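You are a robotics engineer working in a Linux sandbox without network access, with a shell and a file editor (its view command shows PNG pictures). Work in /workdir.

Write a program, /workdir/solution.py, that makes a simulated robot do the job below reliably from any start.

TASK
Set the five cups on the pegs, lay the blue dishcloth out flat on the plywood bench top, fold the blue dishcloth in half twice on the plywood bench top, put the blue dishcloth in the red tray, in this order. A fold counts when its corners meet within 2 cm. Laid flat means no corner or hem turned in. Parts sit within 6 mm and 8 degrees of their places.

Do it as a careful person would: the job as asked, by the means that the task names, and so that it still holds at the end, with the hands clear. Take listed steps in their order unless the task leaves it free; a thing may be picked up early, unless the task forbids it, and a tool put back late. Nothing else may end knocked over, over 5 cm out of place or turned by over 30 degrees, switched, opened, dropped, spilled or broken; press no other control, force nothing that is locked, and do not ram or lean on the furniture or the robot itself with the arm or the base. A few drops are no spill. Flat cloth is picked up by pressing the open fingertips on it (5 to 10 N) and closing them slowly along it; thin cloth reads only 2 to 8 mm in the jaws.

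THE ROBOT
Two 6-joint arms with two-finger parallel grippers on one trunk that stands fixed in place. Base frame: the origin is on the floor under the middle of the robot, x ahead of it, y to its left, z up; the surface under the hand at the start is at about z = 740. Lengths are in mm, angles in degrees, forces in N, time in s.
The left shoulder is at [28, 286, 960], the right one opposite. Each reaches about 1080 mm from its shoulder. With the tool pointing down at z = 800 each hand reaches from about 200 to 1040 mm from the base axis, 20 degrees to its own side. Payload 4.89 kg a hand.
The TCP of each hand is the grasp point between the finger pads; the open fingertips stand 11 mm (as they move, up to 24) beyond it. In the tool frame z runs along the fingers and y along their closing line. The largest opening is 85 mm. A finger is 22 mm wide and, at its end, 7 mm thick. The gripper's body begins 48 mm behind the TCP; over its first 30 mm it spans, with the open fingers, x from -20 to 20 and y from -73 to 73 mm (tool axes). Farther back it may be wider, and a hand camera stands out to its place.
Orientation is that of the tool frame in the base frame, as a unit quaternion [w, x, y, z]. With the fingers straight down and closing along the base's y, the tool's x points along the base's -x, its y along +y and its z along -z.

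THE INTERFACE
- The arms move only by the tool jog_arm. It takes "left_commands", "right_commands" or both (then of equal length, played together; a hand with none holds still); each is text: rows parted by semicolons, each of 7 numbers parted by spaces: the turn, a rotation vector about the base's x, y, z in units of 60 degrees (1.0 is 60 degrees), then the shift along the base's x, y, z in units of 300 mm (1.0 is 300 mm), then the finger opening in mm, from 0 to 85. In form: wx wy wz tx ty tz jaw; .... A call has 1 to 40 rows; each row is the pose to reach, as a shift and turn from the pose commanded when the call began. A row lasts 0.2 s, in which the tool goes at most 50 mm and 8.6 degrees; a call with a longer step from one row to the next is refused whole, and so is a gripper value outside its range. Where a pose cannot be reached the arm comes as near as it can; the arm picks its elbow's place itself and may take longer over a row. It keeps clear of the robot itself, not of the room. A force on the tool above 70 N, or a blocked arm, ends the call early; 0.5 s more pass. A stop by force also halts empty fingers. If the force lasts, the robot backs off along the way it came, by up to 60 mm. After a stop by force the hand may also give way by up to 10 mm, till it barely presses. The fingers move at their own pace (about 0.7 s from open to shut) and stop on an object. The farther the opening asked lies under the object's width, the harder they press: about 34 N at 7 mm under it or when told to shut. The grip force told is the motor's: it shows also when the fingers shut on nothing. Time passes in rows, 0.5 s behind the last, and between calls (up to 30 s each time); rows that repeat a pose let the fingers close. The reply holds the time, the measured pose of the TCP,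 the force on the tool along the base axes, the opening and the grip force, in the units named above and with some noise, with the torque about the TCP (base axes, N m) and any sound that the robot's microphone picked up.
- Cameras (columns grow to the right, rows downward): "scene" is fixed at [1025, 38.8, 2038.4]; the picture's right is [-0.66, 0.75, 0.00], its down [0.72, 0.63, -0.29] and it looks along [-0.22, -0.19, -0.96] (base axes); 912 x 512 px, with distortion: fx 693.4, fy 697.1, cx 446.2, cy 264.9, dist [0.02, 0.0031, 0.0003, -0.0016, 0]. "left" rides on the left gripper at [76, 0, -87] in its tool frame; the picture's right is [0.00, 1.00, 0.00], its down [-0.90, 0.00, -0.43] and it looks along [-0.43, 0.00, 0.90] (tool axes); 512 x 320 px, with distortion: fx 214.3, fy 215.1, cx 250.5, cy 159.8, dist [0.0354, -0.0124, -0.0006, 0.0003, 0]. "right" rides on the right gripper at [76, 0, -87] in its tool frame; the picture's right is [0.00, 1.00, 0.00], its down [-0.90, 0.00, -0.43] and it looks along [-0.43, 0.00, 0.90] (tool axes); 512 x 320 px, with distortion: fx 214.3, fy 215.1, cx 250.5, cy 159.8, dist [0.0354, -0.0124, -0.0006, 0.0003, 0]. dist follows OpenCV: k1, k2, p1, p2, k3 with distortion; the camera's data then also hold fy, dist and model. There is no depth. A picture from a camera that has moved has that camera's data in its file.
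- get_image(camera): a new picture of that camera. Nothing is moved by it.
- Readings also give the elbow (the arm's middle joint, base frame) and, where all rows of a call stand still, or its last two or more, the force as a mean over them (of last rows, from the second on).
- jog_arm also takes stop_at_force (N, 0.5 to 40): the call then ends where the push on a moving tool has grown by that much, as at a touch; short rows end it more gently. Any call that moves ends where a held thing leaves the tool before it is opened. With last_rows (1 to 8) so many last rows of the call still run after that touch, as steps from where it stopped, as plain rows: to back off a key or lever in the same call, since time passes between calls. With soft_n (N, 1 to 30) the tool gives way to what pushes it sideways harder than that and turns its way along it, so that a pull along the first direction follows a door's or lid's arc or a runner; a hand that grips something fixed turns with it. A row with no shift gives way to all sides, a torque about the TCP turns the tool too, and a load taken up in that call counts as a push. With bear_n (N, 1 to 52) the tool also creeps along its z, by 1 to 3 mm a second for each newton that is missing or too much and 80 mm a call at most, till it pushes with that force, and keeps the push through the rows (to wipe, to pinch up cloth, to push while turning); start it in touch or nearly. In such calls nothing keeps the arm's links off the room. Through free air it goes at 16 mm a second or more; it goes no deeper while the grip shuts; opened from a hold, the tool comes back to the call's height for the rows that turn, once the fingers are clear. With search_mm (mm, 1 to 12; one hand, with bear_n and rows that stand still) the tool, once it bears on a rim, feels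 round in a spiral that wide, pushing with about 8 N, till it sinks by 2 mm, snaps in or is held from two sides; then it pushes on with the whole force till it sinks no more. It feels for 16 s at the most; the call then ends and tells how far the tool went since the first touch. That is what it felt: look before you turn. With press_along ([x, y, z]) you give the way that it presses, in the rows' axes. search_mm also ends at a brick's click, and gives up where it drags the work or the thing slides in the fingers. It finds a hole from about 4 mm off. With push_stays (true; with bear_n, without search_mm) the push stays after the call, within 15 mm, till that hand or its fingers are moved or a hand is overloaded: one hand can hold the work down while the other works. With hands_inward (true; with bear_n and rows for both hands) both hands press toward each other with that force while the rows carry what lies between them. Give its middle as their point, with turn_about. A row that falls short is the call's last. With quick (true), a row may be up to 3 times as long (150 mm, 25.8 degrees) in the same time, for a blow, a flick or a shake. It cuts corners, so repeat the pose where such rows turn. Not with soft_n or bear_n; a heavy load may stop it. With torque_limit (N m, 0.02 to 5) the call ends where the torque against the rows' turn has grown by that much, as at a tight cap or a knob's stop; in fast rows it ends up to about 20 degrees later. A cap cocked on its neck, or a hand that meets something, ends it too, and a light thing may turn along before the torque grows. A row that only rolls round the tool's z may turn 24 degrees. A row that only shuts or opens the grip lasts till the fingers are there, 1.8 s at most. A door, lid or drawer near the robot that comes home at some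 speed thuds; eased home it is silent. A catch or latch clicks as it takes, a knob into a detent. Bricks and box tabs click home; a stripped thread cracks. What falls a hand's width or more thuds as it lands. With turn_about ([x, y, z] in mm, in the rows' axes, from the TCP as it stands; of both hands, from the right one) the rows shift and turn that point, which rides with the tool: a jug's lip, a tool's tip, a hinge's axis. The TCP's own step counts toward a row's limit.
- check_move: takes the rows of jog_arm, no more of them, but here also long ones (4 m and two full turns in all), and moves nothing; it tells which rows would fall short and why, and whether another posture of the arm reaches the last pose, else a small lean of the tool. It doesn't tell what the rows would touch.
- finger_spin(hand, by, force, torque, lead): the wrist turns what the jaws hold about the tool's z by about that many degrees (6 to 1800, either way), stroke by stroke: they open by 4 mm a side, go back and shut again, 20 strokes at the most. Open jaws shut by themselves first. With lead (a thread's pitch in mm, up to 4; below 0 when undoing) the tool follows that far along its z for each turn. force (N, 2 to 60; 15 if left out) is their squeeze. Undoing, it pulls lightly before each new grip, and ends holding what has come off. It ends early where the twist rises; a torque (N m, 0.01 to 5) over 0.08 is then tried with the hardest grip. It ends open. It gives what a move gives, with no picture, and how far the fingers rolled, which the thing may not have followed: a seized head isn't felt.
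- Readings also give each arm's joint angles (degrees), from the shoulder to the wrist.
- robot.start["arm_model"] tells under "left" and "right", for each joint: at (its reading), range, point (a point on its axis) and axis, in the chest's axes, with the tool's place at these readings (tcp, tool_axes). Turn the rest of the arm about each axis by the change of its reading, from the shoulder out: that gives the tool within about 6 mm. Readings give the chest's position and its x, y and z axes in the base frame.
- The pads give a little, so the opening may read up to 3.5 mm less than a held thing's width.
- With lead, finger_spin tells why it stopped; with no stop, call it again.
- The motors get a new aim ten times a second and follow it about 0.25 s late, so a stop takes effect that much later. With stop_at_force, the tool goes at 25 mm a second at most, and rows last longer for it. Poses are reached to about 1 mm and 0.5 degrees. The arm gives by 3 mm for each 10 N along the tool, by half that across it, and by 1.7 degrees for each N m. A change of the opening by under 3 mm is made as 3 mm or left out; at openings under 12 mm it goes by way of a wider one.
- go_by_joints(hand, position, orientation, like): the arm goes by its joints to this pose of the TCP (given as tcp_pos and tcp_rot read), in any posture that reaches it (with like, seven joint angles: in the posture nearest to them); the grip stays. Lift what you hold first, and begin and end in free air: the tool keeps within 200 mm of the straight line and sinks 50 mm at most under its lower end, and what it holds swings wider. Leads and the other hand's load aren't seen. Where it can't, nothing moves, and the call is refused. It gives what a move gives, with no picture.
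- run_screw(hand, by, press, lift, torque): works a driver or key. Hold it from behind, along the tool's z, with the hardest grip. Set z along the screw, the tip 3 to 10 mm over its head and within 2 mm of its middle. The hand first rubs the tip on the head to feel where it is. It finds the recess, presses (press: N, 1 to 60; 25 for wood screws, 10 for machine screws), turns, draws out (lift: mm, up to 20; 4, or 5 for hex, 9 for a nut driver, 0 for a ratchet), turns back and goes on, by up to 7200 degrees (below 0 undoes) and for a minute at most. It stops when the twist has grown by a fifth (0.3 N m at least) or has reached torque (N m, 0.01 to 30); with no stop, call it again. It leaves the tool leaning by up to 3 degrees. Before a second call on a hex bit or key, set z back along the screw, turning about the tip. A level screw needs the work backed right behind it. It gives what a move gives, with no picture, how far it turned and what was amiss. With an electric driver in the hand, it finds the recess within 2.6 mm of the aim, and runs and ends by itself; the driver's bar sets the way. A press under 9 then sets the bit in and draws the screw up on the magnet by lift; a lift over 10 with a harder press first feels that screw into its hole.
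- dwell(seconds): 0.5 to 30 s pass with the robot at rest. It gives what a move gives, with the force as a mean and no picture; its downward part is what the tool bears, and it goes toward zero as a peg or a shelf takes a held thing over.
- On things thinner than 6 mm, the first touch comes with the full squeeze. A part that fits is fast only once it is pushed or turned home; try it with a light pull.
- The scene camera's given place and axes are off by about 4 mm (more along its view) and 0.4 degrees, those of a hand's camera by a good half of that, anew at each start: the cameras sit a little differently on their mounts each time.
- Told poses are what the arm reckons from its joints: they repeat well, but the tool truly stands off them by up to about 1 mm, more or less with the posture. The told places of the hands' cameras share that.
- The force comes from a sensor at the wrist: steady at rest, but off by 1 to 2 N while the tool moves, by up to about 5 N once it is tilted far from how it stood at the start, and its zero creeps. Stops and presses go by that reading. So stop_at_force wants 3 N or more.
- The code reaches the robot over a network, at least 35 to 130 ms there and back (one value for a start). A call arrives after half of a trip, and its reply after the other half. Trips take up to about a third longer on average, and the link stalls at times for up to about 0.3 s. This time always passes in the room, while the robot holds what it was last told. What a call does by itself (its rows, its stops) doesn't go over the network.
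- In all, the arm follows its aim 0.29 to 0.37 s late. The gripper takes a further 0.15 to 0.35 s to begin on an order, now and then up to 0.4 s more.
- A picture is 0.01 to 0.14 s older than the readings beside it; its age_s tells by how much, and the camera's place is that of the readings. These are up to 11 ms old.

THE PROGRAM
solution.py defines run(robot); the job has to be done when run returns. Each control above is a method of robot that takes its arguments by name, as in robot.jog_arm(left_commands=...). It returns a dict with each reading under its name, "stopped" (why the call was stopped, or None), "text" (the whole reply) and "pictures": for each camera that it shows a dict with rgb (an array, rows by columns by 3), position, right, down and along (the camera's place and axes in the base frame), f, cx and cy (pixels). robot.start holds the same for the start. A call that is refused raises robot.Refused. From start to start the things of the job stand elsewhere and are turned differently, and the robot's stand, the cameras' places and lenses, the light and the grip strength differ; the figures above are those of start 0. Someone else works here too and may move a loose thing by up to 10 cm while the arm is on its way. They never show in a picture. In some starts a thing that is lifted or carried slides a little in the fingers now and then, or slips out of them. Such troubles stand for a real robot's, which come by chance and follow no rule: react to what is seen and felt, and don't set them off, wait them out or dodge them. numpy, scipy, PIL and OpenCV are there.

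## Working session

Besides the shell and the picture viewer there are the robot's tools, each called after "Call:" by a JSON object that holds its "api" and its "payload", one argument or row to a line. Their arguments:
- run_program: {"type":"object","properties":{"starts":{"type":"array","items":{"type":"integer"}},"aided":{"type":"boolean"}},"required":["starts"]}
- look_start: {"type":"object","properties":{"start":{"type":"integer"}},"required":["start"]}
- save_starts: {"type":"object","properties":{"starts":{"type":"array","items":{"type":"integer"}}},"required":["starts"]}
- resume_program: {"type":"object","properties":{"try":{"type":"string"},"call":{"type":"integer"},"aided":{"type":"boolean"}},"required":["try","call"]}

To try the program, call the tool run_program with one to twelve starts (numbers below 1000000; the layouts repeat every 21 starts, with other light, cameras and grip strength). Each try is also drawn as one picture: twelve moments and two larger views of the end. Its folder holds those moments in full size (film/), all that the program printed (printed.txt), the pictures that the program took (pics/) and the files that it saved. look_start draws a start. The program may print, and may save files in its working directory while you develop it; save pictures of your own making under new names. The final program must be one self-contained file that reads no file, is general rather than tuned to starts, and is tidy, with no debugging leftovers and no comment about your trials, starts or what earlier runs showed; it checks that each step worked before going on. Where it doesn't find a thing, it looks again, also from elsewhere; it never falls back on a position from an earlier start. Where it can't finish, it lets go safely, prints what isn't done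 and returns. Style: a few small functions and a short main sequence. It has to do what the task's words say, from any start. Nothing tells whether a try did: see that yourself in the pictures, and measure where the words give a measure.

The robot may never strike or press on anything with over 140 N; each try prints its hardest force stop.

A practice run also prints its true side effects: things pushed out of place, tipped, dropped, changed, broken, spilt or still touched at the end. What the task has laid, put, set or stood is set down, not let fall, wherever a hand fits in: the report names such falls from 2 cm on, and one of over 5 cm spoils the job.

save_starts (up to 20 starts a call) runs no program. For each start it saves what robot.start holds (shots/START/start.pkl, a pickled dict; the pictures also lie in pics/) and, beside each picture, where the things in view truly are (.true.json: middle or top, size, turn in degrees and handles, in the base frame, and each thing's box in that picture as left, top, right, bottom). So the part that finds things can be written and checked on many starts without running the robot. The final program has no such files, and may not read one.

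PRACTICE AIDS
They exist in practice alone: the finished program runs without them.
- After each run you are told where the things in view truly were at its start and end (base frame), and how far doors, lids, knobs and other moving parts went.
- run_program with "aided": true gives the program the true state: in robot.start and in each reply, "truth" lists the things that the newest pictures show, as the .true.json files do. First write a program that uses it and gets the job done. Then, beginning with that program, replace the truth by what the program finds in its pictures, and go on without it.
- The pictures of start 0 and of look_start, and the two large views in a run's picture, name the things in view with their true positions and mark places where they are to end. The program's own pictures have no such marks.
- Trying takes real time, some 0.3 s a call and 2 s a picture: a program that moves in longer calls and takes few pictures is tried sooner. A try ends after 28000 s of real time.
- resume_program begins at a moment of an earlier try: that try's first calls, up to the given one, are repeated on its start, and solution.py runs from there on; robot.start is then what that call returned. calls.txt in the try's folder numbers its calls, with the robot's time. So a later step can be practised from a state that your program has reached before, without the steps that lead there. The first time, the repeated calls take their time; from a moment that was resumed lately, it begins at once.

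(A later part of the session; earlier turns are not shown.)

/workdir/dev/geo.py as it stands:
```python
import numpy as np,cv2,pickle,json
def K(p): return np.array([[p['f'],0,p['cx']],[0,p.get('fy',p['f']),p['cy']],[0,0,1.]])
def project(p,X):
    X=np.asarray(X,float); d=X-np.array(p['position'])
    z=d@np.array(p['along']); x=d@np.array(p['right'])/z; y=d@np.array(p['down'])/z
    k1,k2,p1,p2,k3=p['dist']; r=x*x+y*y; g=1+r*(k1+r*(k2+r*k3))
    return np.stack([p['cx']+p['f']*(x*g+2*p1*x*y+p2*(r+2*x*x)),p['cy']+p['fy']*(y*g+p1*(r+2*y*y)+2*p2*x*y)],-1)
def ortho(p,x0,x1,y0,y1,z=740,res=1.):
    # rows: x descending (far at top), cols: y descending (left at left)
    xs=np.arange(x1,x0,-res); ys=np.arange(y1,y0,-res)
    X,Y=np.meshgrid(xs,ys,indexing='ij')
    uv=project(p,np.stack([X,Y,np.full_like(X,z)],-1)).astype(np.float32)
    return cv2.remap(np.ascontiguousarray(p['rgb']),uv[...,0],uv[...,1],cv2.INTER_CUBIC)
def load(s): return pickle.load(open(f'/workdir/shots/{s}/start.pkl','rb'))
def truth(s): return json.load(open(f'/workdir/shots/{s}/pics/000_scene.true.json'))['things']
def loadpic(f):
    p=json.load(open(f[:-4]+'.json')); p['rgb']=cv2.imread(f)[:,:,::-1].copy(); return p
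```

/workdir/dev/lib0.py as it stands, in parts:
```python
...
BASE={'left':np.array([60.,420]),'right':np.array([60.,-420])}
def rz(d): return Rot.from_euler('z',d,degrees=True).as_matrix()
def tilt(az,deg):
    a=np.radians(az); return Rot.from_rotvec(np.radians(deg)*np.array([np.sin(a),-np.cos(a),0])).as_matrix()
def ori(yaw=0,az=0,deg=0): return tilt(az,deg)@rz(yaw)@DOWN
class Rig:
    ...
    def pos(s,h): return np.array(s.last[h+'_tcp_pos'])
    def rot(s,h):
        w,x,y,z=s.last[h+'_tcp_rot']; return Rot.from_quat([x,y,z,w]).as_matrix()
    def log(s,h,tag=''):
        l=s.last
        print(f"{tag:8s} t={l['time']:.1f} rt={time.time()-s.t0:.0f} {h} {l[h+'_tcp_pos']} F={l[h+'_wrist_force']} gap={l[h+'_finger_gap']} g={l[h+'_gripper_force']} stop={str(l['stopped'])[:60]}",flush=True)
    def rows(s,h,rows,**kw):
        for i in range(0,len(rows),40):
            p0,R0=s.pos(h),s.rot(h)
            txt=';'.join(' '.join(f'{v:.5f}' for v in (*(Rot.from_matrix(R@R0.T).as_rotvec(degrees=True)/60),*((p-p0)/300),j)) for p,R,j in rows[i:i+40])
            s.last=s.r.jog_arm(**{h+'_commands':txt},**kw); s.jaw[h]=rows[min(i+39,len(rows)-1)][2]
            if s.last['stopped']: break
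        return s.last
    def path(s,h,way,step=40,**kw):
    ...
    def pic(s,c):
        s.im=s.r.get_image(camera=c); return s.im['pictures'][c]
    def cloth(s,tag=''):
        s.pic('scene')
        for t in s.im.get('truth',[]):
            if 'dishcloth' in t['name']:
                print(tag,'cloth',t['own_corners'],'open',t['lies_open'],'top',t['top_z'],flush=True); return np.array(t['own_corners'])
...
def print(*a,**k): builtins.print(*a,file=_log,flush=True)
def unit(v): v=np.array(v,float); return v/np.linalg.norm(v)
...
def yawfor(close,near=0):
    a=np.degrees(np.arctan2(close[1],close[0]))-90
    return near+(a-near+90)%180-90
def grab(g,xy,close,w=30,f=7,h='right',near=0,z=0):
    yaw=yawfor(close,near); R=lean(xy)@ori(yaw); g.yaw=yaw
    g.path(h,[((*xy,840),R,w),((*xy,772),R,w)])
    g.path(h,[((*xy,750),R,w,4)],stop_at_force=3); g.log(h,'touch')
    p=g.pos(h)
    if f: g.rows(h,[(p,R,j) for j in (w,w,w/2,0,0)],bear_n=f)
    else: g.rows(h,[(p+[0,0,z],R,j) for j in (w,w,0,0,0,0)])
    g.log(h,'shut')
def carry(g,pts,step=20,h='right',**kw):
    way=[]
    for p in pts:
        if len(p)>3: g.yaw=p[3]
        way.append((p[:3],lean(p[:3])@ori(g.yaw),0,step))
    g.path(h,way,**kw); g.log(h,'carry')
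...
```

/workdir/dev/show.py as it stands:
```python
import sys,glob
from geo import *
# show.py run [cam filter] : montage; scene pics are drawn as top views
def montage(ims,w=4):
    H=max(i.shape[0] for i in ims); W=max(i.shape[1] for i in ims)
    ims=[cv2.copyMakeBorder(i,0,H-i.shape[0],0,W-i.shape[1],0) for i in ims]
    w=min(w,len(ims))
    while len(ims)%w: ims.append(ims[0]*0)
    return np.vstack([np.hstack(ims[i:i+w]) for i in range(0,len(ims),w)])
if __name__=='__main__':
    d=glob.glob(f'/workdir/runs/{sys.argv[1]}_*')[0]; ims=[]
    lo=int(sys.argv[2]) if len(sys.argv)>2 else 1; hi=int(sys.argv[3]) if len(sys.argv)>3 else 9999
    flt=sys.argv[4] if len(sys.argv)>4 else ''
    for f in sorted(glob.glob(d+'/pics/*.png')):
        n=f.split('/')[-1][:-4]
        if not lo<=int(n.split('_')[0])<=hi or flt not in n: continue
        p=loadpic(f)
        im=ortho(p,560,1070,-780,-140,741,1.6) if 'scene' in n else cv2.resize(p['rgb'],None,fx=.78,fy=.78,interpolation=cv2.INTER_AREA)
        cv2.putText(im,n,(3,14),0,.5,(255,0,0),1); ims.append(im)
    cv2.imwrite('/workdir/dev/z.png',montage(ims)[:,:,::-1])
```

View /workdir/dev/z.png

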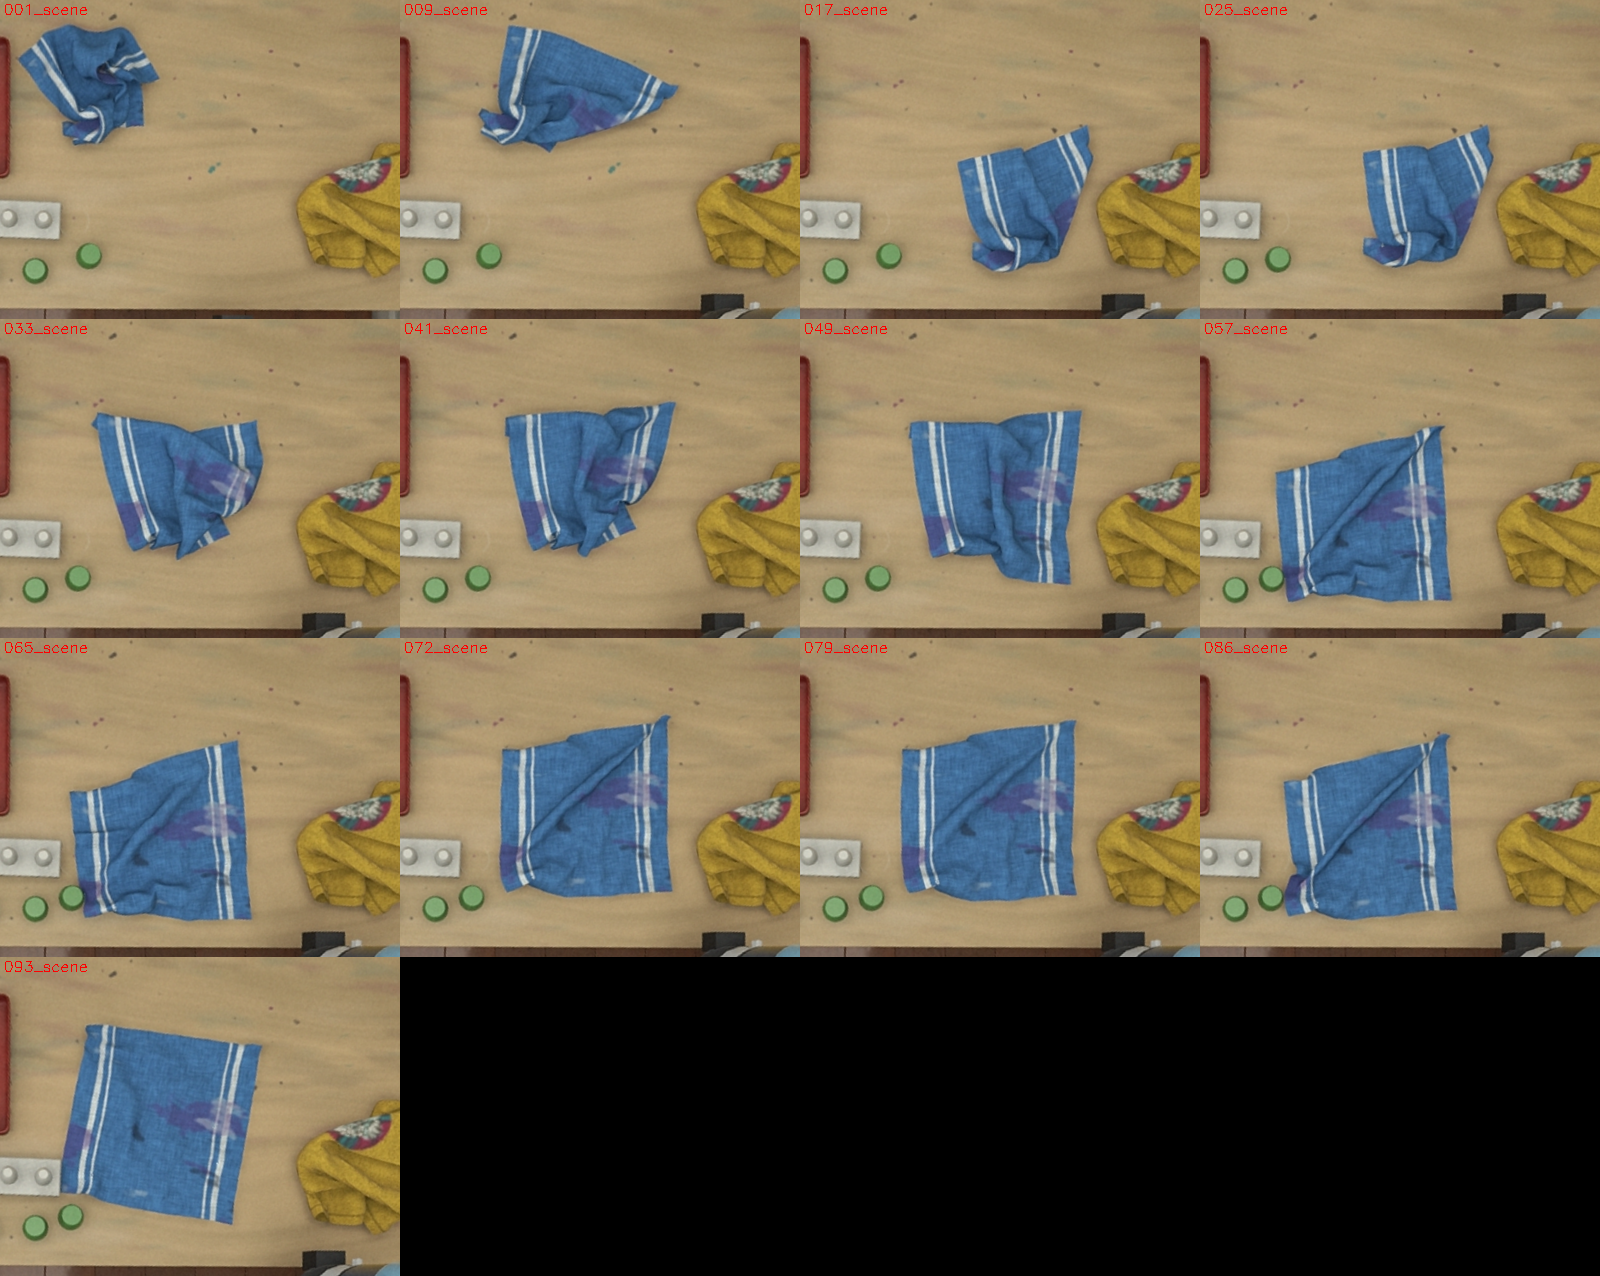

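```bash
cd /workdir/dev; cat >> lib0.py <<'E'
def spread(g,h='right',w=40,f=3):
    p,R=g.pos(h),g.rot(h)
    g.path(h,[((p[0],p[1],755),R,0,4)],stop_at_force=3); p=g.pos(h)
    g.rows(h,[(p,R,j) for j in (0,w,w,w)],bear_n=f); g.log(h,'spread')
    g.path(h,[(p+[0,0,90],None,w),((540,-520,950),ori(0),w)]); return g.cloth()
def perp(u): return np.array([-u[1],u[0]])
E
cat > e5.py <<'E'
def run(robot):
    g=Rig(robot); h='right'
    c=g.cloth()
    m=(c[1]+c[2])[:2]/2; u=unit((c[0]+c[3])[:2]/2-m); xy=m+25*u
    grab(g,xy,perp(u),w=40); g.pic(h)
    carry(g,[(*xy,785),(790,-565,785),(790,-565,772)],12); g.pic(h)
    c=spread(g)
    for i in (2,0):
        u=unit((c[(i+2)%4]-c[i])[:2]); xy=c[i,:2]+40*u
        grab(g,xy,perp(u),w=36); g.pic(h)
        carry(g,[(*xy,780),(*(xy-12*u),780),(*(xy-12*u),772)],12)
        c=spread(g,w=36)
E
cat lib0.py e5.py > ../solution.py
```

```text
(no output)
```

Call:
{"api": "resume_program", "payload": {
  "try": "007_start14",
  "call": 72,
  "aided": true
}}

```text
start 14: the program ran to its end; ended at 268 s after 29 calls; force stops 0; side effects: none; picture: runs/008_start14/film.png
truly, at the start (base frame, mm): cup drainer middle [723.0, -99.0, 761.0], turned -92.0 degrees; green dosing cup middle [780.0, 202.0, 760.0], turned -180.0 degrees; green dosing cup middle [640.0, -15.0, 760.0], turned 157.0 degrees; green dosing cup middle [636.0, -117.0, 760.0], turned 170.0 degrees; green dosing cup middle [638.0, -197.0, 760.0], turned -165.0 degrees; green dosing cup middle [663.0, -283.0, 760.0], turned -143.0 degrees; blue dishcloth middle [929.0, -295.0, 758.0], its own corners [[879.0, -240.0, 741.0], [873.0, -370.0, 742.0], [950.0, -396.0, 741.0], [980.0, -167.0, 741.0]], 34% lying open; plywood bench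 top top [888.0, -286.0, 740.0], turned -90.0 degrees; cloth tray top [896.0, -45.0, 744.0], turned -90.0 degrees; white squeeze bottle middle [748.0, 140.0, 778.0], turned -82.0 degrees; purple tip cap middle [663.0, 237.0, 748.0], turned -180.0 degrees; pink nozzle middle [728.0, 227.0, 757.0], turned -180.0 degrees; purple squeeze bottle middle [838.0, 140.0, 778.0], turned -101.0 degrees; black tip cap middle [663.0, 292.0, 748.0], turned -180.0 degrees; white nozzle middle [728.0, 289.0, 757.0], turned 180.0 degrees; white tip cap middle [663.0, 347.0, 748.0], turned -180.0 degrees
truly, at the end (base frame, mm): cup drainer middle [723.0, -99.0, 761.0], turned -92.0 degrees; green dosing cup middle [780.0, 202.0, 760.0], turned -180.0 degrees; green dosing cup middle [640.0, -15.0, 760.0], turned 157.0 degrees; green dosing cup middle [636.0, -117.0, 760.0], turned 170.0 degrees; green dosing cup middle [638.0, -197.0, 760.0], turned -165.0 degrees; green dosing cup middle [656.0, -254.0, 760.0], turned -142.0 degrees; blue dishcloth middle [806.0, -442.0, 744.0], its own corners [[685.0, -271.0, 746.0], [643.0, -553.0, 744.0], [921.0, -606.0, 759.0], [959.0, -328.0, 741.0]], 91% lying open; plywood bench top top [888.0, -286.0, 740.0], turned -90.0 degrees; cloth tray top [896.0, -45.0, 744.0], turned -90.0 degrees; white squeeze bottle middle [748.0, 140.0, 778.0], turned -82.0 degrees; purple tip cap middle [663.0, 237.0, 748.0], turned -180.0 degrees; pink nozzle middle [728.0, 227.0, 757.0], turned -180.0 degrees; purple squeeze bottle middle [838.0, 140.0, 778.0], turned -101.0 degrees; black tip cap middle [663.0, 292.0, 748.0], turned -180.0 degrees; yellow t-shirt middle [744.0, -735.0, 764.0], its own corners (two of the hem, then the upper outer ends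) [[737.0, -705.0, 741.0], [725.0, -727.0, 741.0], [768.0, -784.0, 741.0], [664.0, -718.0, 747.0]], the middle of its top edge [805.0, -734.0, 750.0], 23% lying open; white nozzle middle [728.0, 289.0, 757.0], turned 180.0 degrees
```

```bash
cd /workdir/dev; python3 show.py 008 90; cat ../runs/008*/log.txt | sed 's/\.0\b//g' | grep -v "^touch\|^carry"; tail -1 ../runs/008*/calls.txt
```

```text
 cloth [[696, -237, 741], [645, -514, 744], [929, -558, 754], [965, -278, 741]] open 0.93 top 755
shut     t=218.8 rt=16 right [792, -511.7, 764.7] F=[-0.8, -1.3, 6.7] gap=2.7 g=5.4 stop=None
spread   t=224.6 rt=26 right [789.7, -564.9, 763.4] F=[-0.3, -0.3, 3] gap=39.6 g=0.2 stop=None
 cloth [[686, -283, 741], [645, -566, 744], [922, -604, 755], [963, -323, 741]] open 0.94 top 755
shut     t=240.1 rt=42 right [898.7, -572.3, 765.2] F=[0.1, -1.6, 5.9] gap=2.7 g=17.7 stop=None
spread   t=244.8 rt=52 right [904.5, -581, 764] F=[0.1, 0.2, 2.1] gap=36 g=0.1 stop=None
 cloth [[690, -284, 741], [656, -574, 744], [925, -613, 759], [969, -341, 741]] open 0.92 top 759
shut     t=260.7 rt=72 right [714.2, -316.5, 765] F=[-0.3, -0.3, 6.7] gap=2.4 g=16.3 stop=None
spread   t=265.6 rt=81 right [705.5, -306.3, 763.8] F=[0.1, -0.2, 2.8] gap=36.4 g=0.2 stop=None
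 cloth [[685, -271, 746], [643, -553, 744], [921, -606, 759], [959, -328, 741]] open 0.91 top 761
101 268.4 s get_image
```

View /workdir/dev/z.png

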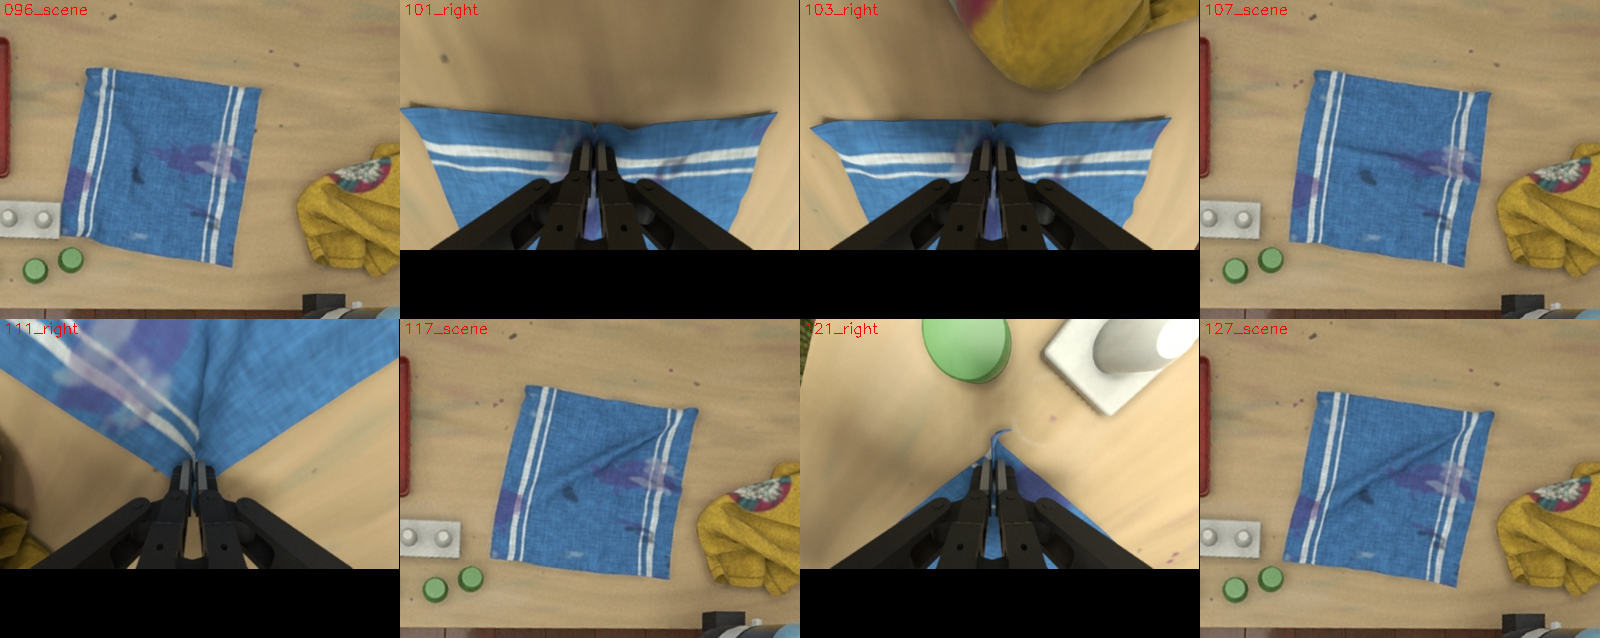

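```bash
cd /workdir/dev; sed -n 72,84p ../runs/008*/calls.txt | tr '\n' ';'; cat >> lib0.py <<'E'
def fold(g,a,b,mode='across',w=36,inset=10,apex=110,t0=0,t1=40,over=0,zend=775,pics=True,h='right',near=0,f=7):
    u=unit(b-a); L=np.linalg.norm(b-a); az=np.degrees(np.arctan2(u[1],u[0]))
    xy=a+inset*u
    yaw=yawfor(u if mode=='across' else perp(u),near)
    R=tilt(az,t0)@ori(yaw)
    zt=740+24*np.cos(np.radians(t0))+11*abs(np.sin(np.radians(t0)))
    off=-u*24*np.sin(np.radians(t0))
    g.path(h,[((*(xy+off),840),R,w),((*(xy+off),zt+8),R,w)])
    g.path(h,[((*(xy+off),zt-12),R,w,4)],stop_at_force=3); g.log(h,'touch')
    p=g.pos(h)
    g.rows(h,[(p,R,j) for j in (w,w,w/2,0,0)],bear_n=f,press_along=[0,0,-1]); g.log(h,'shut')
    if pics: g.pic(h)
    e=b-u*(inset-over); rows=[]; n=24
    for k in range(1,n+1):
        th=np.pi*k/n; s=(1-np.cos(th))/2
        R=tilt(az,t0+(-t1-t0)*min(1,s*1.3))@ori(yaw)
        tip=np.r_[xy+(e-xy)*s,741+apex*np.sin(th)+(zend-764)*s]
        rows.append((tip-24*R[:,2],R,0))
    for part in (rows[:8],rows[8:16],rows[16:]):
        g.path(h,[(p,R,0) for p,R,_ in part]); g.log(h,'carry')
        if pics: g.cloth()
    p=g.pos(h)
    g.path(h,[(None,None,24),(None,None,24),(None,None,24),(p+[*(20*u),25],None,24,10),(p+[*(20*u),100],None,24),((540,-520,950),ori(0),40)])
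    c=g.cloth(); print('pairs',[(i,j,round(np.linalg.norm((c[i]-c[j])[:2]))) for i in range(4) for j in range(i) if np.linalg.norm(c[i]-c[j])<90])
    return c
E
cat > e6.py <<'E'
def run(robot):
    g=Rig(robot); h='right'
    c=g.cloth()
    c=fold(g,(c[1]+c[2])[:2]/2,(c[0]+c[3])[:2]/2)
    c=fold(g,(c[3,:2]*.75+c[2,:2]*.25)+[0,-70],(c[0,:2]*.75+c[1,:2]*.25)+[-10,-70],near=90)
E
cat lib0.py e6.py > ../solution.py
```

```text
72 206.5 s jog_arm;73 206.5 s get_image;74 209.8 s jog_arm;75 211.3 s jog_arm;76 218.8 s jog_arm;77 218.9 s get_image;78 221.3 s jog_arm;79 221.4 s get_image;80 222.6 s jog_arm;81 224.6 s jog_arm;82 228.1 s jog_arm;83 228.1 s get_image;84 231.3 s jog_arm;
```

Call:
{"api": "resume_program", "payload": {
  "try": "008_start14",
  "call": 83,
  "aided": true
}}

```text
start 14: the program ran to its end; ended at 276 s after 25 calls; force stops 0; side effects: none; picture: runs/009_start14/film.png
truly, at the start (base frame, mm): cup drainer middle [723.0, -99.0, 761.0], turned -92.0 degrees; green dosing cup middle [780.0, 202.0, 760.0], turned -180.0 degrees; green dosing cup middle [640.0, -15.0, 760.0], turned 157.0 degrees; green dosing cup middle [636.0, -117.0, 760.0], turned 170.0 degrees; green dosing cup middle [638.0, -197.0, 760.0], turned -165.0 degrees; green dosing cup middle [663.0, -283.0, 760.0], turned -143.0 degrees; blue dishcloth middle [929.0, -295.0, 758.0], its own corners [[879.0, -240.0, 741.0], [873.0, -370.0, 742.0], [950.0, -396.0, 741.0], [980.0, -167.0, 741.0]], 34% lying open; plywood bench top top [888.0, -286.0, 740.0], turned -90.0 degrees; cloth tray top [896.0, -45.0, 744.0], turned -90.0 degrees; white squeeze bottle middle [748.0, 140.0, 778.0], turned -82.0 degrees; purple tip cap middle [663.0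, 237.0, 748.0], turned -180.0 degrees; pink nozzle middle [728.0, 227.0, 757.0], turned -180.0 degrees; purple squeeze bottle middle [838.0, 140.0, 778.0], turned -101.0 degrees; black tip cap middle [663.0, 292.0, 748.0], turned -180.0 degrees; white nozzle middle [728.0, 289.0, 757.0], turned 180.0 degrees; white tip cap middle [663.0, 347.0, 748.0], turned -180.0 degrees
truly, at the end (base frame, mm): cup drainer middle [723.0, -99.0, 761.0], turned -92.0 degrees; green dosing cup middle [780.0, 202.0, 760.0], turned -180.0 degrees; green dosing cup middle [640.0, -15.0, 760.0], turned 157.0 degrees; green dosing cup middle [636.0, -117.0, 760.0], turned 170.0 degrees; green dosing cup middle [638.0, -197.0, 760.0], turned -165.0 degrees; green dosing cup middle [656.0, -254.0, 760.0], turned -142.0 degrees; blue dishcloth middle [773.0, -379.0, 750.0], its own corners [[687.0, -294.0, 741.0], [810.0, -410.0, 745.0], [808.0, -335.0, 772.0], [851.0, -439.0, 741.0]], 27% lying open; plywood bench top top [888.0, -286.0, 740.0], turned -90.0 degrees; cloth tray top [896.0, -45.0, 744.0], turned -90.0 degrees; white squeeze bottle middle [748.0, 140.0, 778.0], turned -82.0 degrees; purple tip cap middle [663.0, 237.0, 748.0], turned -180.0 degrees; pink nozzle middle [728.0, 227.0, 757.0], turned -180.0 degrees; purple squeeze bottle middle [838.0, 140.0, 778.0], turned -101.0 degrees; black tip cap middle [663.0, 292.0, 748.0], turned -180.0 degrees; yellow t-shirt middle [744.0, -735.0, 764.0], its own corners (two of the hem, then the upper outer ends) [[737.0, -705.0, 741.0], [725.0, -727.0, 741.0], [768.0, -784.0, 741.0], [664.0, -718.0, 747.0]], the middle of its top edge [805.0, -734.0, 750.0], 23% lying open; white nozzle middle [728.0, 289.0, 757.0], turned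 180.0 degrees
```

```bash
cd /workdir/dev; python3 show.py 009 90; cat ../runs/009*/log.txt | sed 's/\.0\b//g' | grep -v "^touch\|^carry"; tail -1 ../runs/009*/calls.txt
```

```text
 cloth [[686, -283, 741], [645, -566, 744], [922, -604, 755], [963, -323, 741]] open 0.94 top 755
shut     t=239.2 rt=20 right [785.6, -574.8, 764.5] F=[-1.1, 0.3, 8.7] gap=2.7 g=8.6 stop=None
 cloth [[684, -295, 741], [744, -556, 745], [829, -548, 743], [961, -335, 741]] open 0.69 top 850
 cloth [[683, -294, 741], [803, -442, 770], [930, -383, 776], [962, -334, 741]] open 0.45 top 856
 cloth [[683, -294, 741], [811, -403, 751], [903, -290, 741], [962, -334, 741]] open 0.44 top 774
 cloth [[683, -294, 741], [811, -404, 748], [903, -290, 741], [962, -334, 741]] open 0.44 top 773
pairs [(3, 2, 74)]
shut     t=263.6 rt=55 right [937.8, -393.6, 765.8] F=[-1, 0.5, 6.1] gap=2 g=8.8 stop=None
 cloth [[689, -296, 741], [818, -407, 748], [944, -323, 781], [969, -353, 741]] open 0.38 top 845
 cloth [[689, -295, 741], [815, -410, 745], [829, -331, 780], [862, -440, 741]] open 0.28 top 853
 cloth [[690, -295, 741], [815, -410, 745], [807, -337, 773], [853, -439, 741]] open 0.27 top 791
 cloth [[687, -294, 741], [810, -410, 745], [808, -335, 772], [851, -439, 741]] open 0.27 top 789
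pairs [(2, 1, 75), (3, 1, 50)]
108 276.3 s get_image
```

View /workdir/dev/z.png

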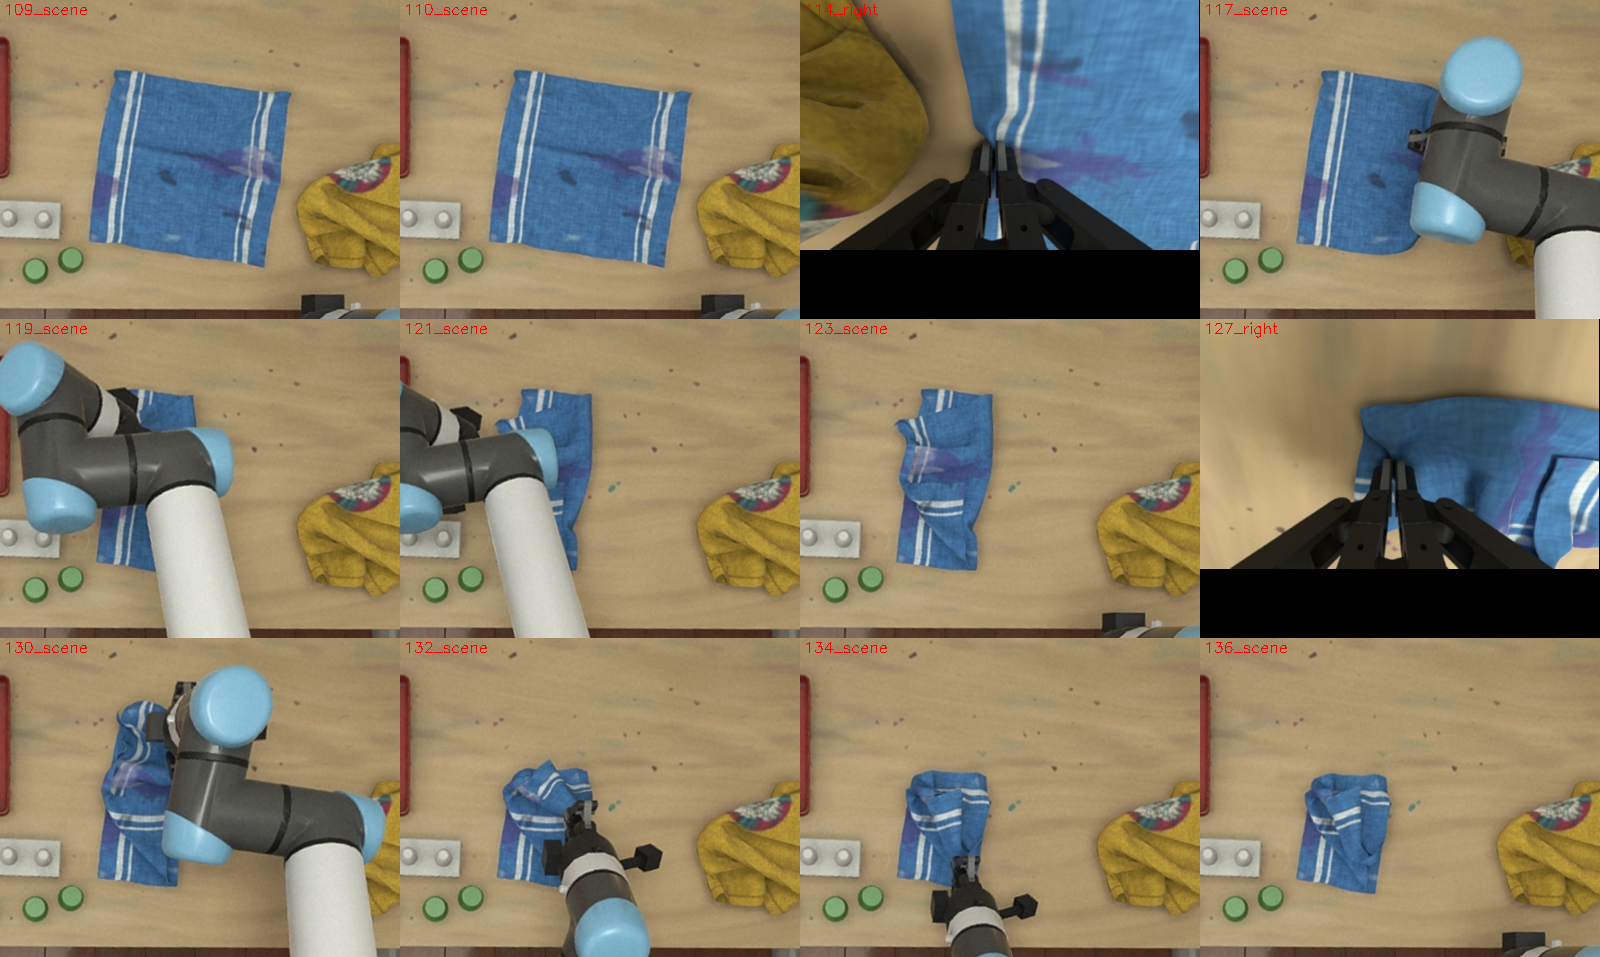

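```bash
cd /workdir/dev; cat > e7.py <<'E'
def run(robot):
    g=Rig(robot); h='right'
    c=g.cloth(); v=unit((c[2]-c[1])[:2]); u=unit((c[0]-c[1])[:2])
    c0=c
    c=fold(g,c[1,:2]+14*v,c[0,:2]+14*v,w=40,apex=90,pics=False)
    g.path(h,[((800,-420,930),ori(0,180,20),85)]); g.pic(h)
    c=fold(g,c[2,:2]-14*v,c[3,:2]-14*v,w=40,apex=90,pics=False)
    g.path(h,[((800,-420,930),ori(0,180,20),85)]); g.pic(h)
E
cat lib0.py e7.py > ../solution.py
cat > r.sh <<'E'
#!/bin/bash
# r.sh run [first picture] : montage + log
cd /workdir/dev; python3 show.py $1 ${2:-1} ${3:-9999} $4; cat ../runs/$1*/log.txt | sed 's/\.0\b//g' | grep -v "^touch\|^carry"; tail -1 ../runs/$1*/calls.txt
E
chmod +x r.sh
```

```text
(no output)
```

Call:
{"api": "resume_program", "payload": {
  "try": "008_start14",
  "call": 83,
  "aided": true
}}

```text
start 14: the program ran to its end; ended at 274 s after 21 calls; force stops 0; side effects: none; picture: runs/010_start14/film.png
truly, at the start (base frame, mm): cup drainer middle [723.0, -99.0, 761.0], turned -92.0 degrees; green dosing cup middle [780.0, 202.0, 760.0], turned -180.0 degrees; green dosing cup middle [640.0, -15.0, 760.0], turned 157.0 degrees; green dosing cup middle [636.0, -117.0, 760.0], turned 170.0 degrees; green dosing cup middle [638.0, -197.0, 760.0], turned -165.0 degrees; green dosing cup middle [663.0, -283.0, 760.0], turned -143.0 degrees; blue dishcloth middle [929.0, -295.0, 758.0], its own corners [[879.0, -240.0, 741.0], [873.0, -370.0, 742.0], [950.0, -396.0, 741.0], [980.0, -167.0, 741.0]], 34% lying open; plywood bench top top [888.0, -286.0, 740.0], turned -90.0 degrees; cloth tray top [896.0, -45.0, 744.0], turned -90.0 degrees; white squeeze bottle middle [748.0, 140.0, 778.0], turned -82.0 degrees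; purple tip cap middle [663.0, 237.0, 748.0], turned -180.0 degrees; pink nozzle middle [728.0, 227.0, 757.0], turned -180.0 degrees; purple squeeze bottle middle [838.0, 140.0, 778.0], turned -101.0 degrees; black tip cap middle [663.0, 292.0, 748.0], turned -180.0 degrees; white nozzle middle [728.0, 289.0, 757.0], turned 180.0 degrees; white tip cap middle [663.0, 347.0, 748.0], turned -180.0 degrees
truly, at the end (base frame, mm): cup drainer middle [725.0, -88.0, 761.0], turned -92.0 degrees; green dosing cup middle [780.0, 202.0, 760.0], turned -180.0 degrees; green dosing cup middle [640.0, -15.0, 760.0], turned 157.0 degrees; green dosing cup middle [636.0, -117.0, 760.0], turned 170.0 degrees; green dosing cup middle [638.0, -197.0, 760.0], turned -165.0 degrees; green dosing cup middle [656.0, -254.0, 760.0], turned -142.0 degrees; blue dishcloth middle [827.0, -382.0, 748.0], its own corners [[687.0, -288.0, 741.0], [707.0, -312.0, 751.0], [929.0, -436.0, 748.0], [966.0, -339.0, 741.0]], 45% lying open; plywood bench top top [888.0, -286.0, 740.0], turned -90.0 degrees; cloth tray top [896.0, -45.0, 744.0], turned -90.0 degrees; white squeeze bottle middle [748.0, 140.0, 778.0], turned -82.0 degrees; purple tip cap middle [663.0, 237.0, 748.0], turned -180.0 degrees; pink nozzle middle [728.0, 227.0, 757.0], turned -180.0 degrees; purple squeeze bottle middle [838.0, 140.0, 778.0], turned -101.0 degrees; black tip cap middle [663.0, 292.0, 748.0], turned -180.0 degrees; white nozzle middle [728.0, 289.0, 757.0], turned 180.0 degrees; yellow t-shirt middle [744.0, -735.0, 764.0], its own corners (two of the hem, then the upper outer ends) [[737.0, -705.0, 741.0], [725.0, -727.0, 741.0], [768.0, -784.0, 741.0], [664.0, -718.0, 747.0]], the middle of its top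 edge [805.0, -734.0, 750.0], 23% lying open
```

```bash
/workdir/dev/r.sh 010 111
```

```text
 cloth [[686, -283, 741], [645, -566, 744], [922, -604, 755], [963, -323, 741]] open 0.94 top 755
shut     t=238.6 rt=15 right [661, -557.7, 765.2] F=[1.3, 1.3, 6.8] gap=2.4 g=5.7 stop=None
 cloth [[678, -261, 741], [688, -284, 751], [882, -466, 755], [954, -345, 741]] open 0.52 top 763
pairs [(1, 0, 25)]
shut     t=265.2 rt=55 right [873.7, -455.6, 766.2] F=[0, -1.6, 6.4] gap=2.4 g=5 stop=None
 cloth [[687, -288, 741], [707, -312, 751], [929, -436, 748], [966, -339, 741]] open 0.45 top 785
pairs [(1, 0, 31)]
104 274.3 s get_image
```

View /workdir/dev/z.png

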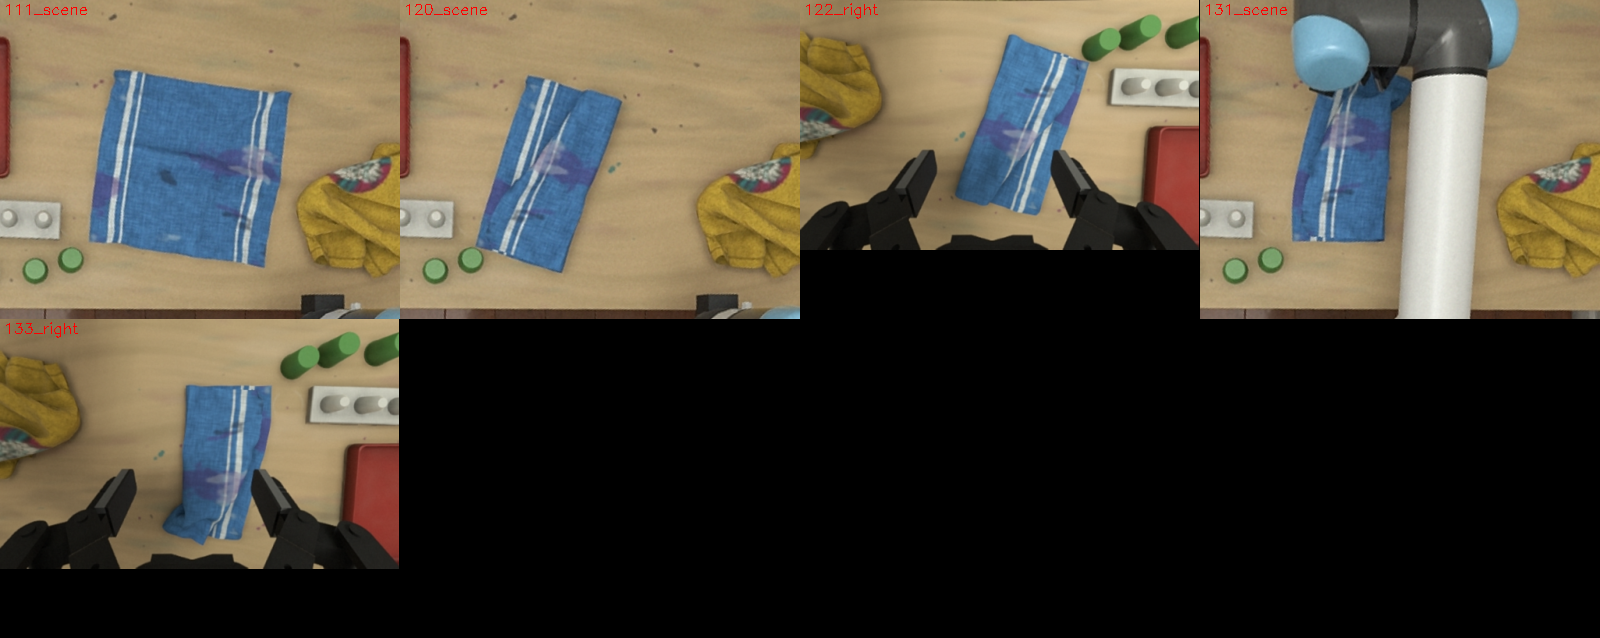

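```bash
cd /workdir/dev; cat > e8.py <<'E'
def run(robot):
    g=Rig(robot); h='right'
    g.cloth(); T=g.im['truth']
    d=[t for t in T if t['name']=='cup drainer'][0]; a=np.radians(d['yaw']); ax=np.array([np.cos(a),np.sin(a)])
    cup=min([t['centre'] for t in T if 'dosing' in t['name']],key=lambda c:c[1]); peg=np.array(d['centre'][:2])+ax*0
    R=ori(-90)
    g.path(h,[((*cup[:2],880),R,60)]); g.pic(h)
    g.path(h,[((*cup[:2],778),R,60,20),(None,None,28),(None,None,28)]); g.log(h,'cup')
    g.path(h,[((*cup[:2],850),R,28,20),((*peg,850),R,28,30)]); g.pic(h); g.log(h,'cup')
    g.path(h,[((*peg,776),R,28,5)],stop_at_force=4); g.log(h,'cup')
    g.path(h,[(None,None,50),(None,None,50),((*peg,880),R,50)]); g.pic(h)
    g.path(h,[((540,-520,950),ori(0),40)])
    g.cloth(); print([t for t in g.im['truth'] if 'cup' in t['name']])
E
cat lib0.py e8.py > ../solution.py
```

```text
(no output)
```

Call:
{"api": "resume_program", "payload": {
  "try": "008_start14",
  "call": 83,
  "aided": true
}}

```text
start 14: the program ran to its end; ended at 246 s after 11 calls; force stops 0; side effects: none; picture: runs/011_start14/film.png
truly, at the start (base frame, mm): cup drainer middle [723.0, -99.0, 761.0], turned -92.0 degrees; green dosing cup middle [780.0, 202.0, 760.0], turned -180.0 degrees; green dosing cup middle [640.0, -15.0, 760.0], turned 157.0 degrees; green dosing cup middle [636.0, -117.0, 760.0], turned 170.0 degrees; green dosing cup middle [638.0, -197.0, 760.0], turned -165.0 degrees; green dosing cup middle [663.0, -283.0, 760.0], turned -143.0 degrees; blue dishcloth middle [929.0, -295.0, 758.0], its own corners [[879.0, -240.0, 741.0], [873.0, -370.0, 742.0], [950.0, -396.0, 741.0], [980.0, -167.0, 741.0]], 34% lying open; plywood bench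 top top [888.0, -286.0, 740.0], turned -90.0 degrees; cloth tray top [896.0, -45.0, 744.0], turned -90.0 degrees; white squeeze bottle middle [748.0, 140.0, 778.0], turned -82.0 degrees; purple tip cap middle [663.0, 237.0, 748.0], turned -180.0 degrees; pink nozzle middle [728.0, 227.0, 757.0], turned -180.0 degrees; purple squeeze bottle middle [838.0, 140.0, 778.0], turned -101.0 degrees; black tip cap middle [663.0, 292.0, 748.0], turned -180.0 degrees; white nozzle middle [728.0, 289.0, 757.0], turned 180.0 degrees; white tip cap middle [663.0, 347.0, 748.0], turned -180.0 degrees
truly, at the end (base frame, mm): cup drainer middle [723.0, -99.0, 761.0], turned -92.0 degrees; green dosing cup middle [780.0, 202.0, 760.0], turned -180.0 degrees; green dosing cup middle [640.0, -15.0, 760.0], turned 157.0 degrees; green dosing cup middle [636.0, -117.0, 760.0], turned 170.0 degrees; green dosing cup middle [638.0, -197.0, 760.0], turned -165.0 degrees; green dosing cup middle [723.0, -98.0, 772.0], turned -142.0 degrees; blue dishcloth middle [807.0, -443.0, 743.0], its own corners [[686.0, -283.0, 741.0], [645.0, -566.0, 744.0], [922.0, -604.0, 755.0], [963.0, -323.0, 741.0]], 94% lying open; plywood bench top top [888.0, -286.0, 740.0], turned -90.0 degrees; cloth tray top [896.0, -45.0, 744.0], turned -90.0 degrees; white squeeze bottle middle [748.0, 140.0, 778.0], turned -82.0 degrees; purple tip cap middle [663.0, 237.0, 748.0], turned -180.0 degrees; pink nozzle middle [728.0, 227.0, 757.0], turned -180.0 degrees; purple squeeze bottle middle [838.0, 140.0, 778.0], turned -101.0 degrees; black tip cap middle [663.0, 292.0, 748.0], turned -180.0 degrees; yellow t-shirt middle [744.0, -735.0, 764.0], its own corners (two of the hem, then the upper outer ends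) [[737.0, -705.0, 741.0], [725.0, -727.0, 741.0], [768.0, -784.0, 741.0], [664.0, -718.0, 747.0]], the middle of its top edge [805.0, -734.0, 750.0], 23% lying open; white nozzle middle [728.0, 289.0, 757.0], turned 180.0 degrees
```

```bash
/workdir/dev/r.sh 011 113 | cut -c1-1000
```

```text
 cloth [[686, -283, 741], [645, -566, 744], [922, -604, 755], [963, -323, 741]] open 0.94 top 755
cup      t=234.7 rt=5 right [655.8, -254.5, 778.3] F=[0.5, -0.5, 0.4] gap=34.9 g=23.3 stop=None
cup      t=237.4 rt=7 right [723.3, -98.5, 849.4] F=[0.2, -0.3, 0.5] gap=34.9 g=23.9 stop=None
cup      t=240.9 rt=10 right [723.5, -99, 789.7] F=[0.3, 0, 0.3] gap=35.2 g=23.2 stop=stopped in row 14 (right hand): the force on the tool change
 cloth [[686, -283, 741], [645, -566, 744], [922, -604, 755], [963, -323, 741]] open 0.94 top 755
[{'name': 'cup drainer', 'centre': [723, -99, 761], 'size': [275, 60, 42], 'yaw': -92, 'tilt': 0, 'foot_top_z': [740, 782]}, {'name': 'green dosing cup', 'centre': [780, 202, 760], 'size': [42, 42, 40], 'yaw': -180, 'tilt': 0, 'foot_top_z': [740, 780]}, {'name': 'green dosing cup', 'centre': [640, -15, 760], 'size': [42, 42, 40], 'yaw': 157, 'tilt': 0, 'foot_top_z': [740, 780]}, {'name': 'green dosing cup', 'centre': [636, -117, 760], 'size': [42, 42, 40], 'yaw': 170, 'tilt': 0, 'foot_top_z': [740, 780]}, {'name': 'green dosing cup', 'centre': [638, -197, 760], 'size': [42, 42, 40], 'yaw': -165, 'tilt': 0, 'foot_top_z': [740, 780]}, {'name': 'green dosing cup', 'centre': [723, -98, 772], 'size': [42, 42, 40], 'yaw': -142, 'tilt': 0, 'foot_top_z': [752, 792]}]
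94 246.3 s get_image
```

View /workdir/dev/z.png

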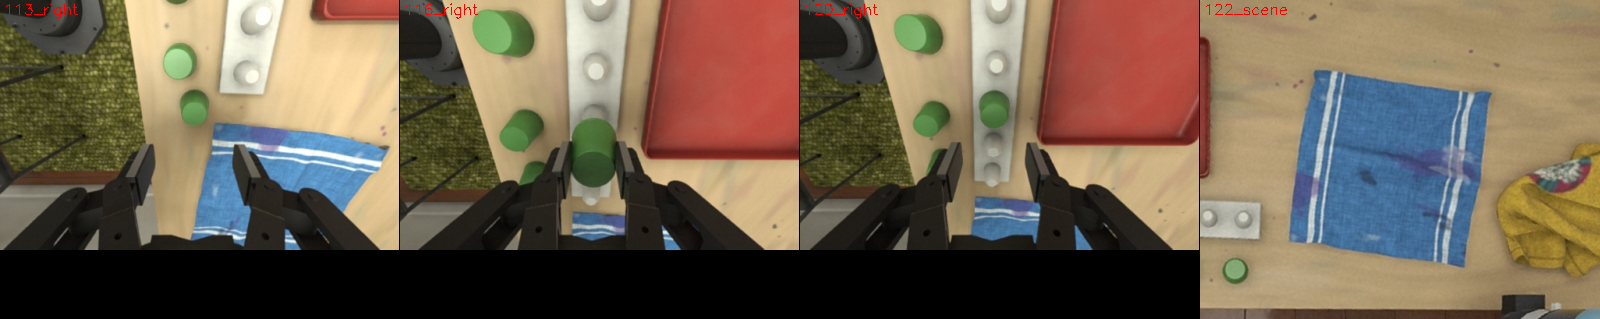

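```bash
cd /workdir/dev; cat >> lib0.py <<'E'
def stretch(h,p,R):
    z=R[:,2]; w=np.array(p,float)-242*z-np.r_[BASE[h],960]
    r=np.hypot(w[0],w[1]); az=np.arctan2(w[1],w[0])+(1 if h=='left' else -1)*np.arcsin(134/r)
    f=np.array([np.cos(az),np.sin(az),0]); a=unit(np.cross(z,[-f[1],f[0],0]))
    w=w-100*a
    return np.hypot(w@f,w[2])
def reachable(h,tip,R):
    d=np.array(tip[:2])-BASE[h]; az=np.degrees(np.arctan2(d[1],d[0]))
    for deg in range(0,60,1):
        Q=tilt(az,deg)@R; p=np.array(tip,float)-24*Q[:,2]
        if stretch(h,p,Q)<803: break
    return p,Q
def pick(g,xy,close,w=40,f=7,near=0,h='right',pre=np.eye(3),zc=0):
    R0=ori(yawfor(close,near)); p,R=reachable(h,(*xy,741),pre@R0)
    g.path(h,[(reachable(h,(*xy,820),pre@R0)+(w,)),(p+[0,0,12+zc],R,w)])
    g.path(h,[(p-[0,0,12],R,w,4)],stop_at_force=3); g.log(h,'touch')
    p=g.pos(h)
    g.rows(h,[(p,R,j) for j in (w,w,w/2,0,0)],bear_n=f,press_along=[0,0,-1]); g.log(h,'shut')
    return R0
def arc(g,a,b,R0,apex,t0=0,t1=0,zend=8,turn=0,u=None,h='right',n=20):
    u=unit(b-a) if u is None else u; az=np.degrees(np.arctan2(u[1],u[0])); way=[]
    for k in range(1,n+1):
        th=np.pi*k/n; s=(1-np.cos(th))/2
        way.append(reachable(h,np.r_[a+(b-a)*s,741+apex*np.sin(th)+zend*s],tilt(az,t0+(-t1-t0)*min(1,s*1.3))@rz(turn*s)@R0)+(0,))
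    g.path(h,way); g.log(h,'carry')
def let(g,u,h='right',w=24,fw=15):
    p=g.pos(h)
    g.path(h,[(None,None,w),(None,None,w),(None,None,w),(p+[*(fw*u),25],None,w,10),(p+[*(fw*u),100],None,w),((540,-520,950),ori(0),40)])
    c=g.cloth(); print('pairs',[(i,j,round(np.linalg.norm((c[i]-c[j])[:2]))) for i in range(4) for j in range(i) if np.linalg.norm(c[i]-c[j])<90])
    return c[:,:2]
E
cat > e9.py <<'E'
def run(robot):
    g=Rig(robot); h='right'
    c=g.cloth()[:,:2]; u=unit(c[1]-c[2]); v=unit(c[3]-c[2])
    a=c[2]+14*v+10*u; b=a+135*u+45*v
    R0=pick(g,a,u,near=90); arc(g,a,b,R0,70,t1=30,u=u); c=let(g,u)
    a=c[3]-14*v+10*u; b=c[0]-14*v-5*u
    R0=pick(g,a,u,near=90); arc(g,a,b,R0,90,t1=30,u=u); c=let(g,u)
    w=unit(c[3]-c[2]); n=perp(w); n*=-np.sign(n@u)
    a=c[2]+26*w+14*n; b=c[1]+26*v-14*u
    R0=pick(g,a,w,w=36); g.pic(h); arc(g,a,b,R0,25,turn=np.degrees(np.arcsin(np.cross(w,v)))); c=let(g,u,w=36,fw=0)
E
cat lib0.py e9.py > ../solution.py
```

```text
(no output)
```

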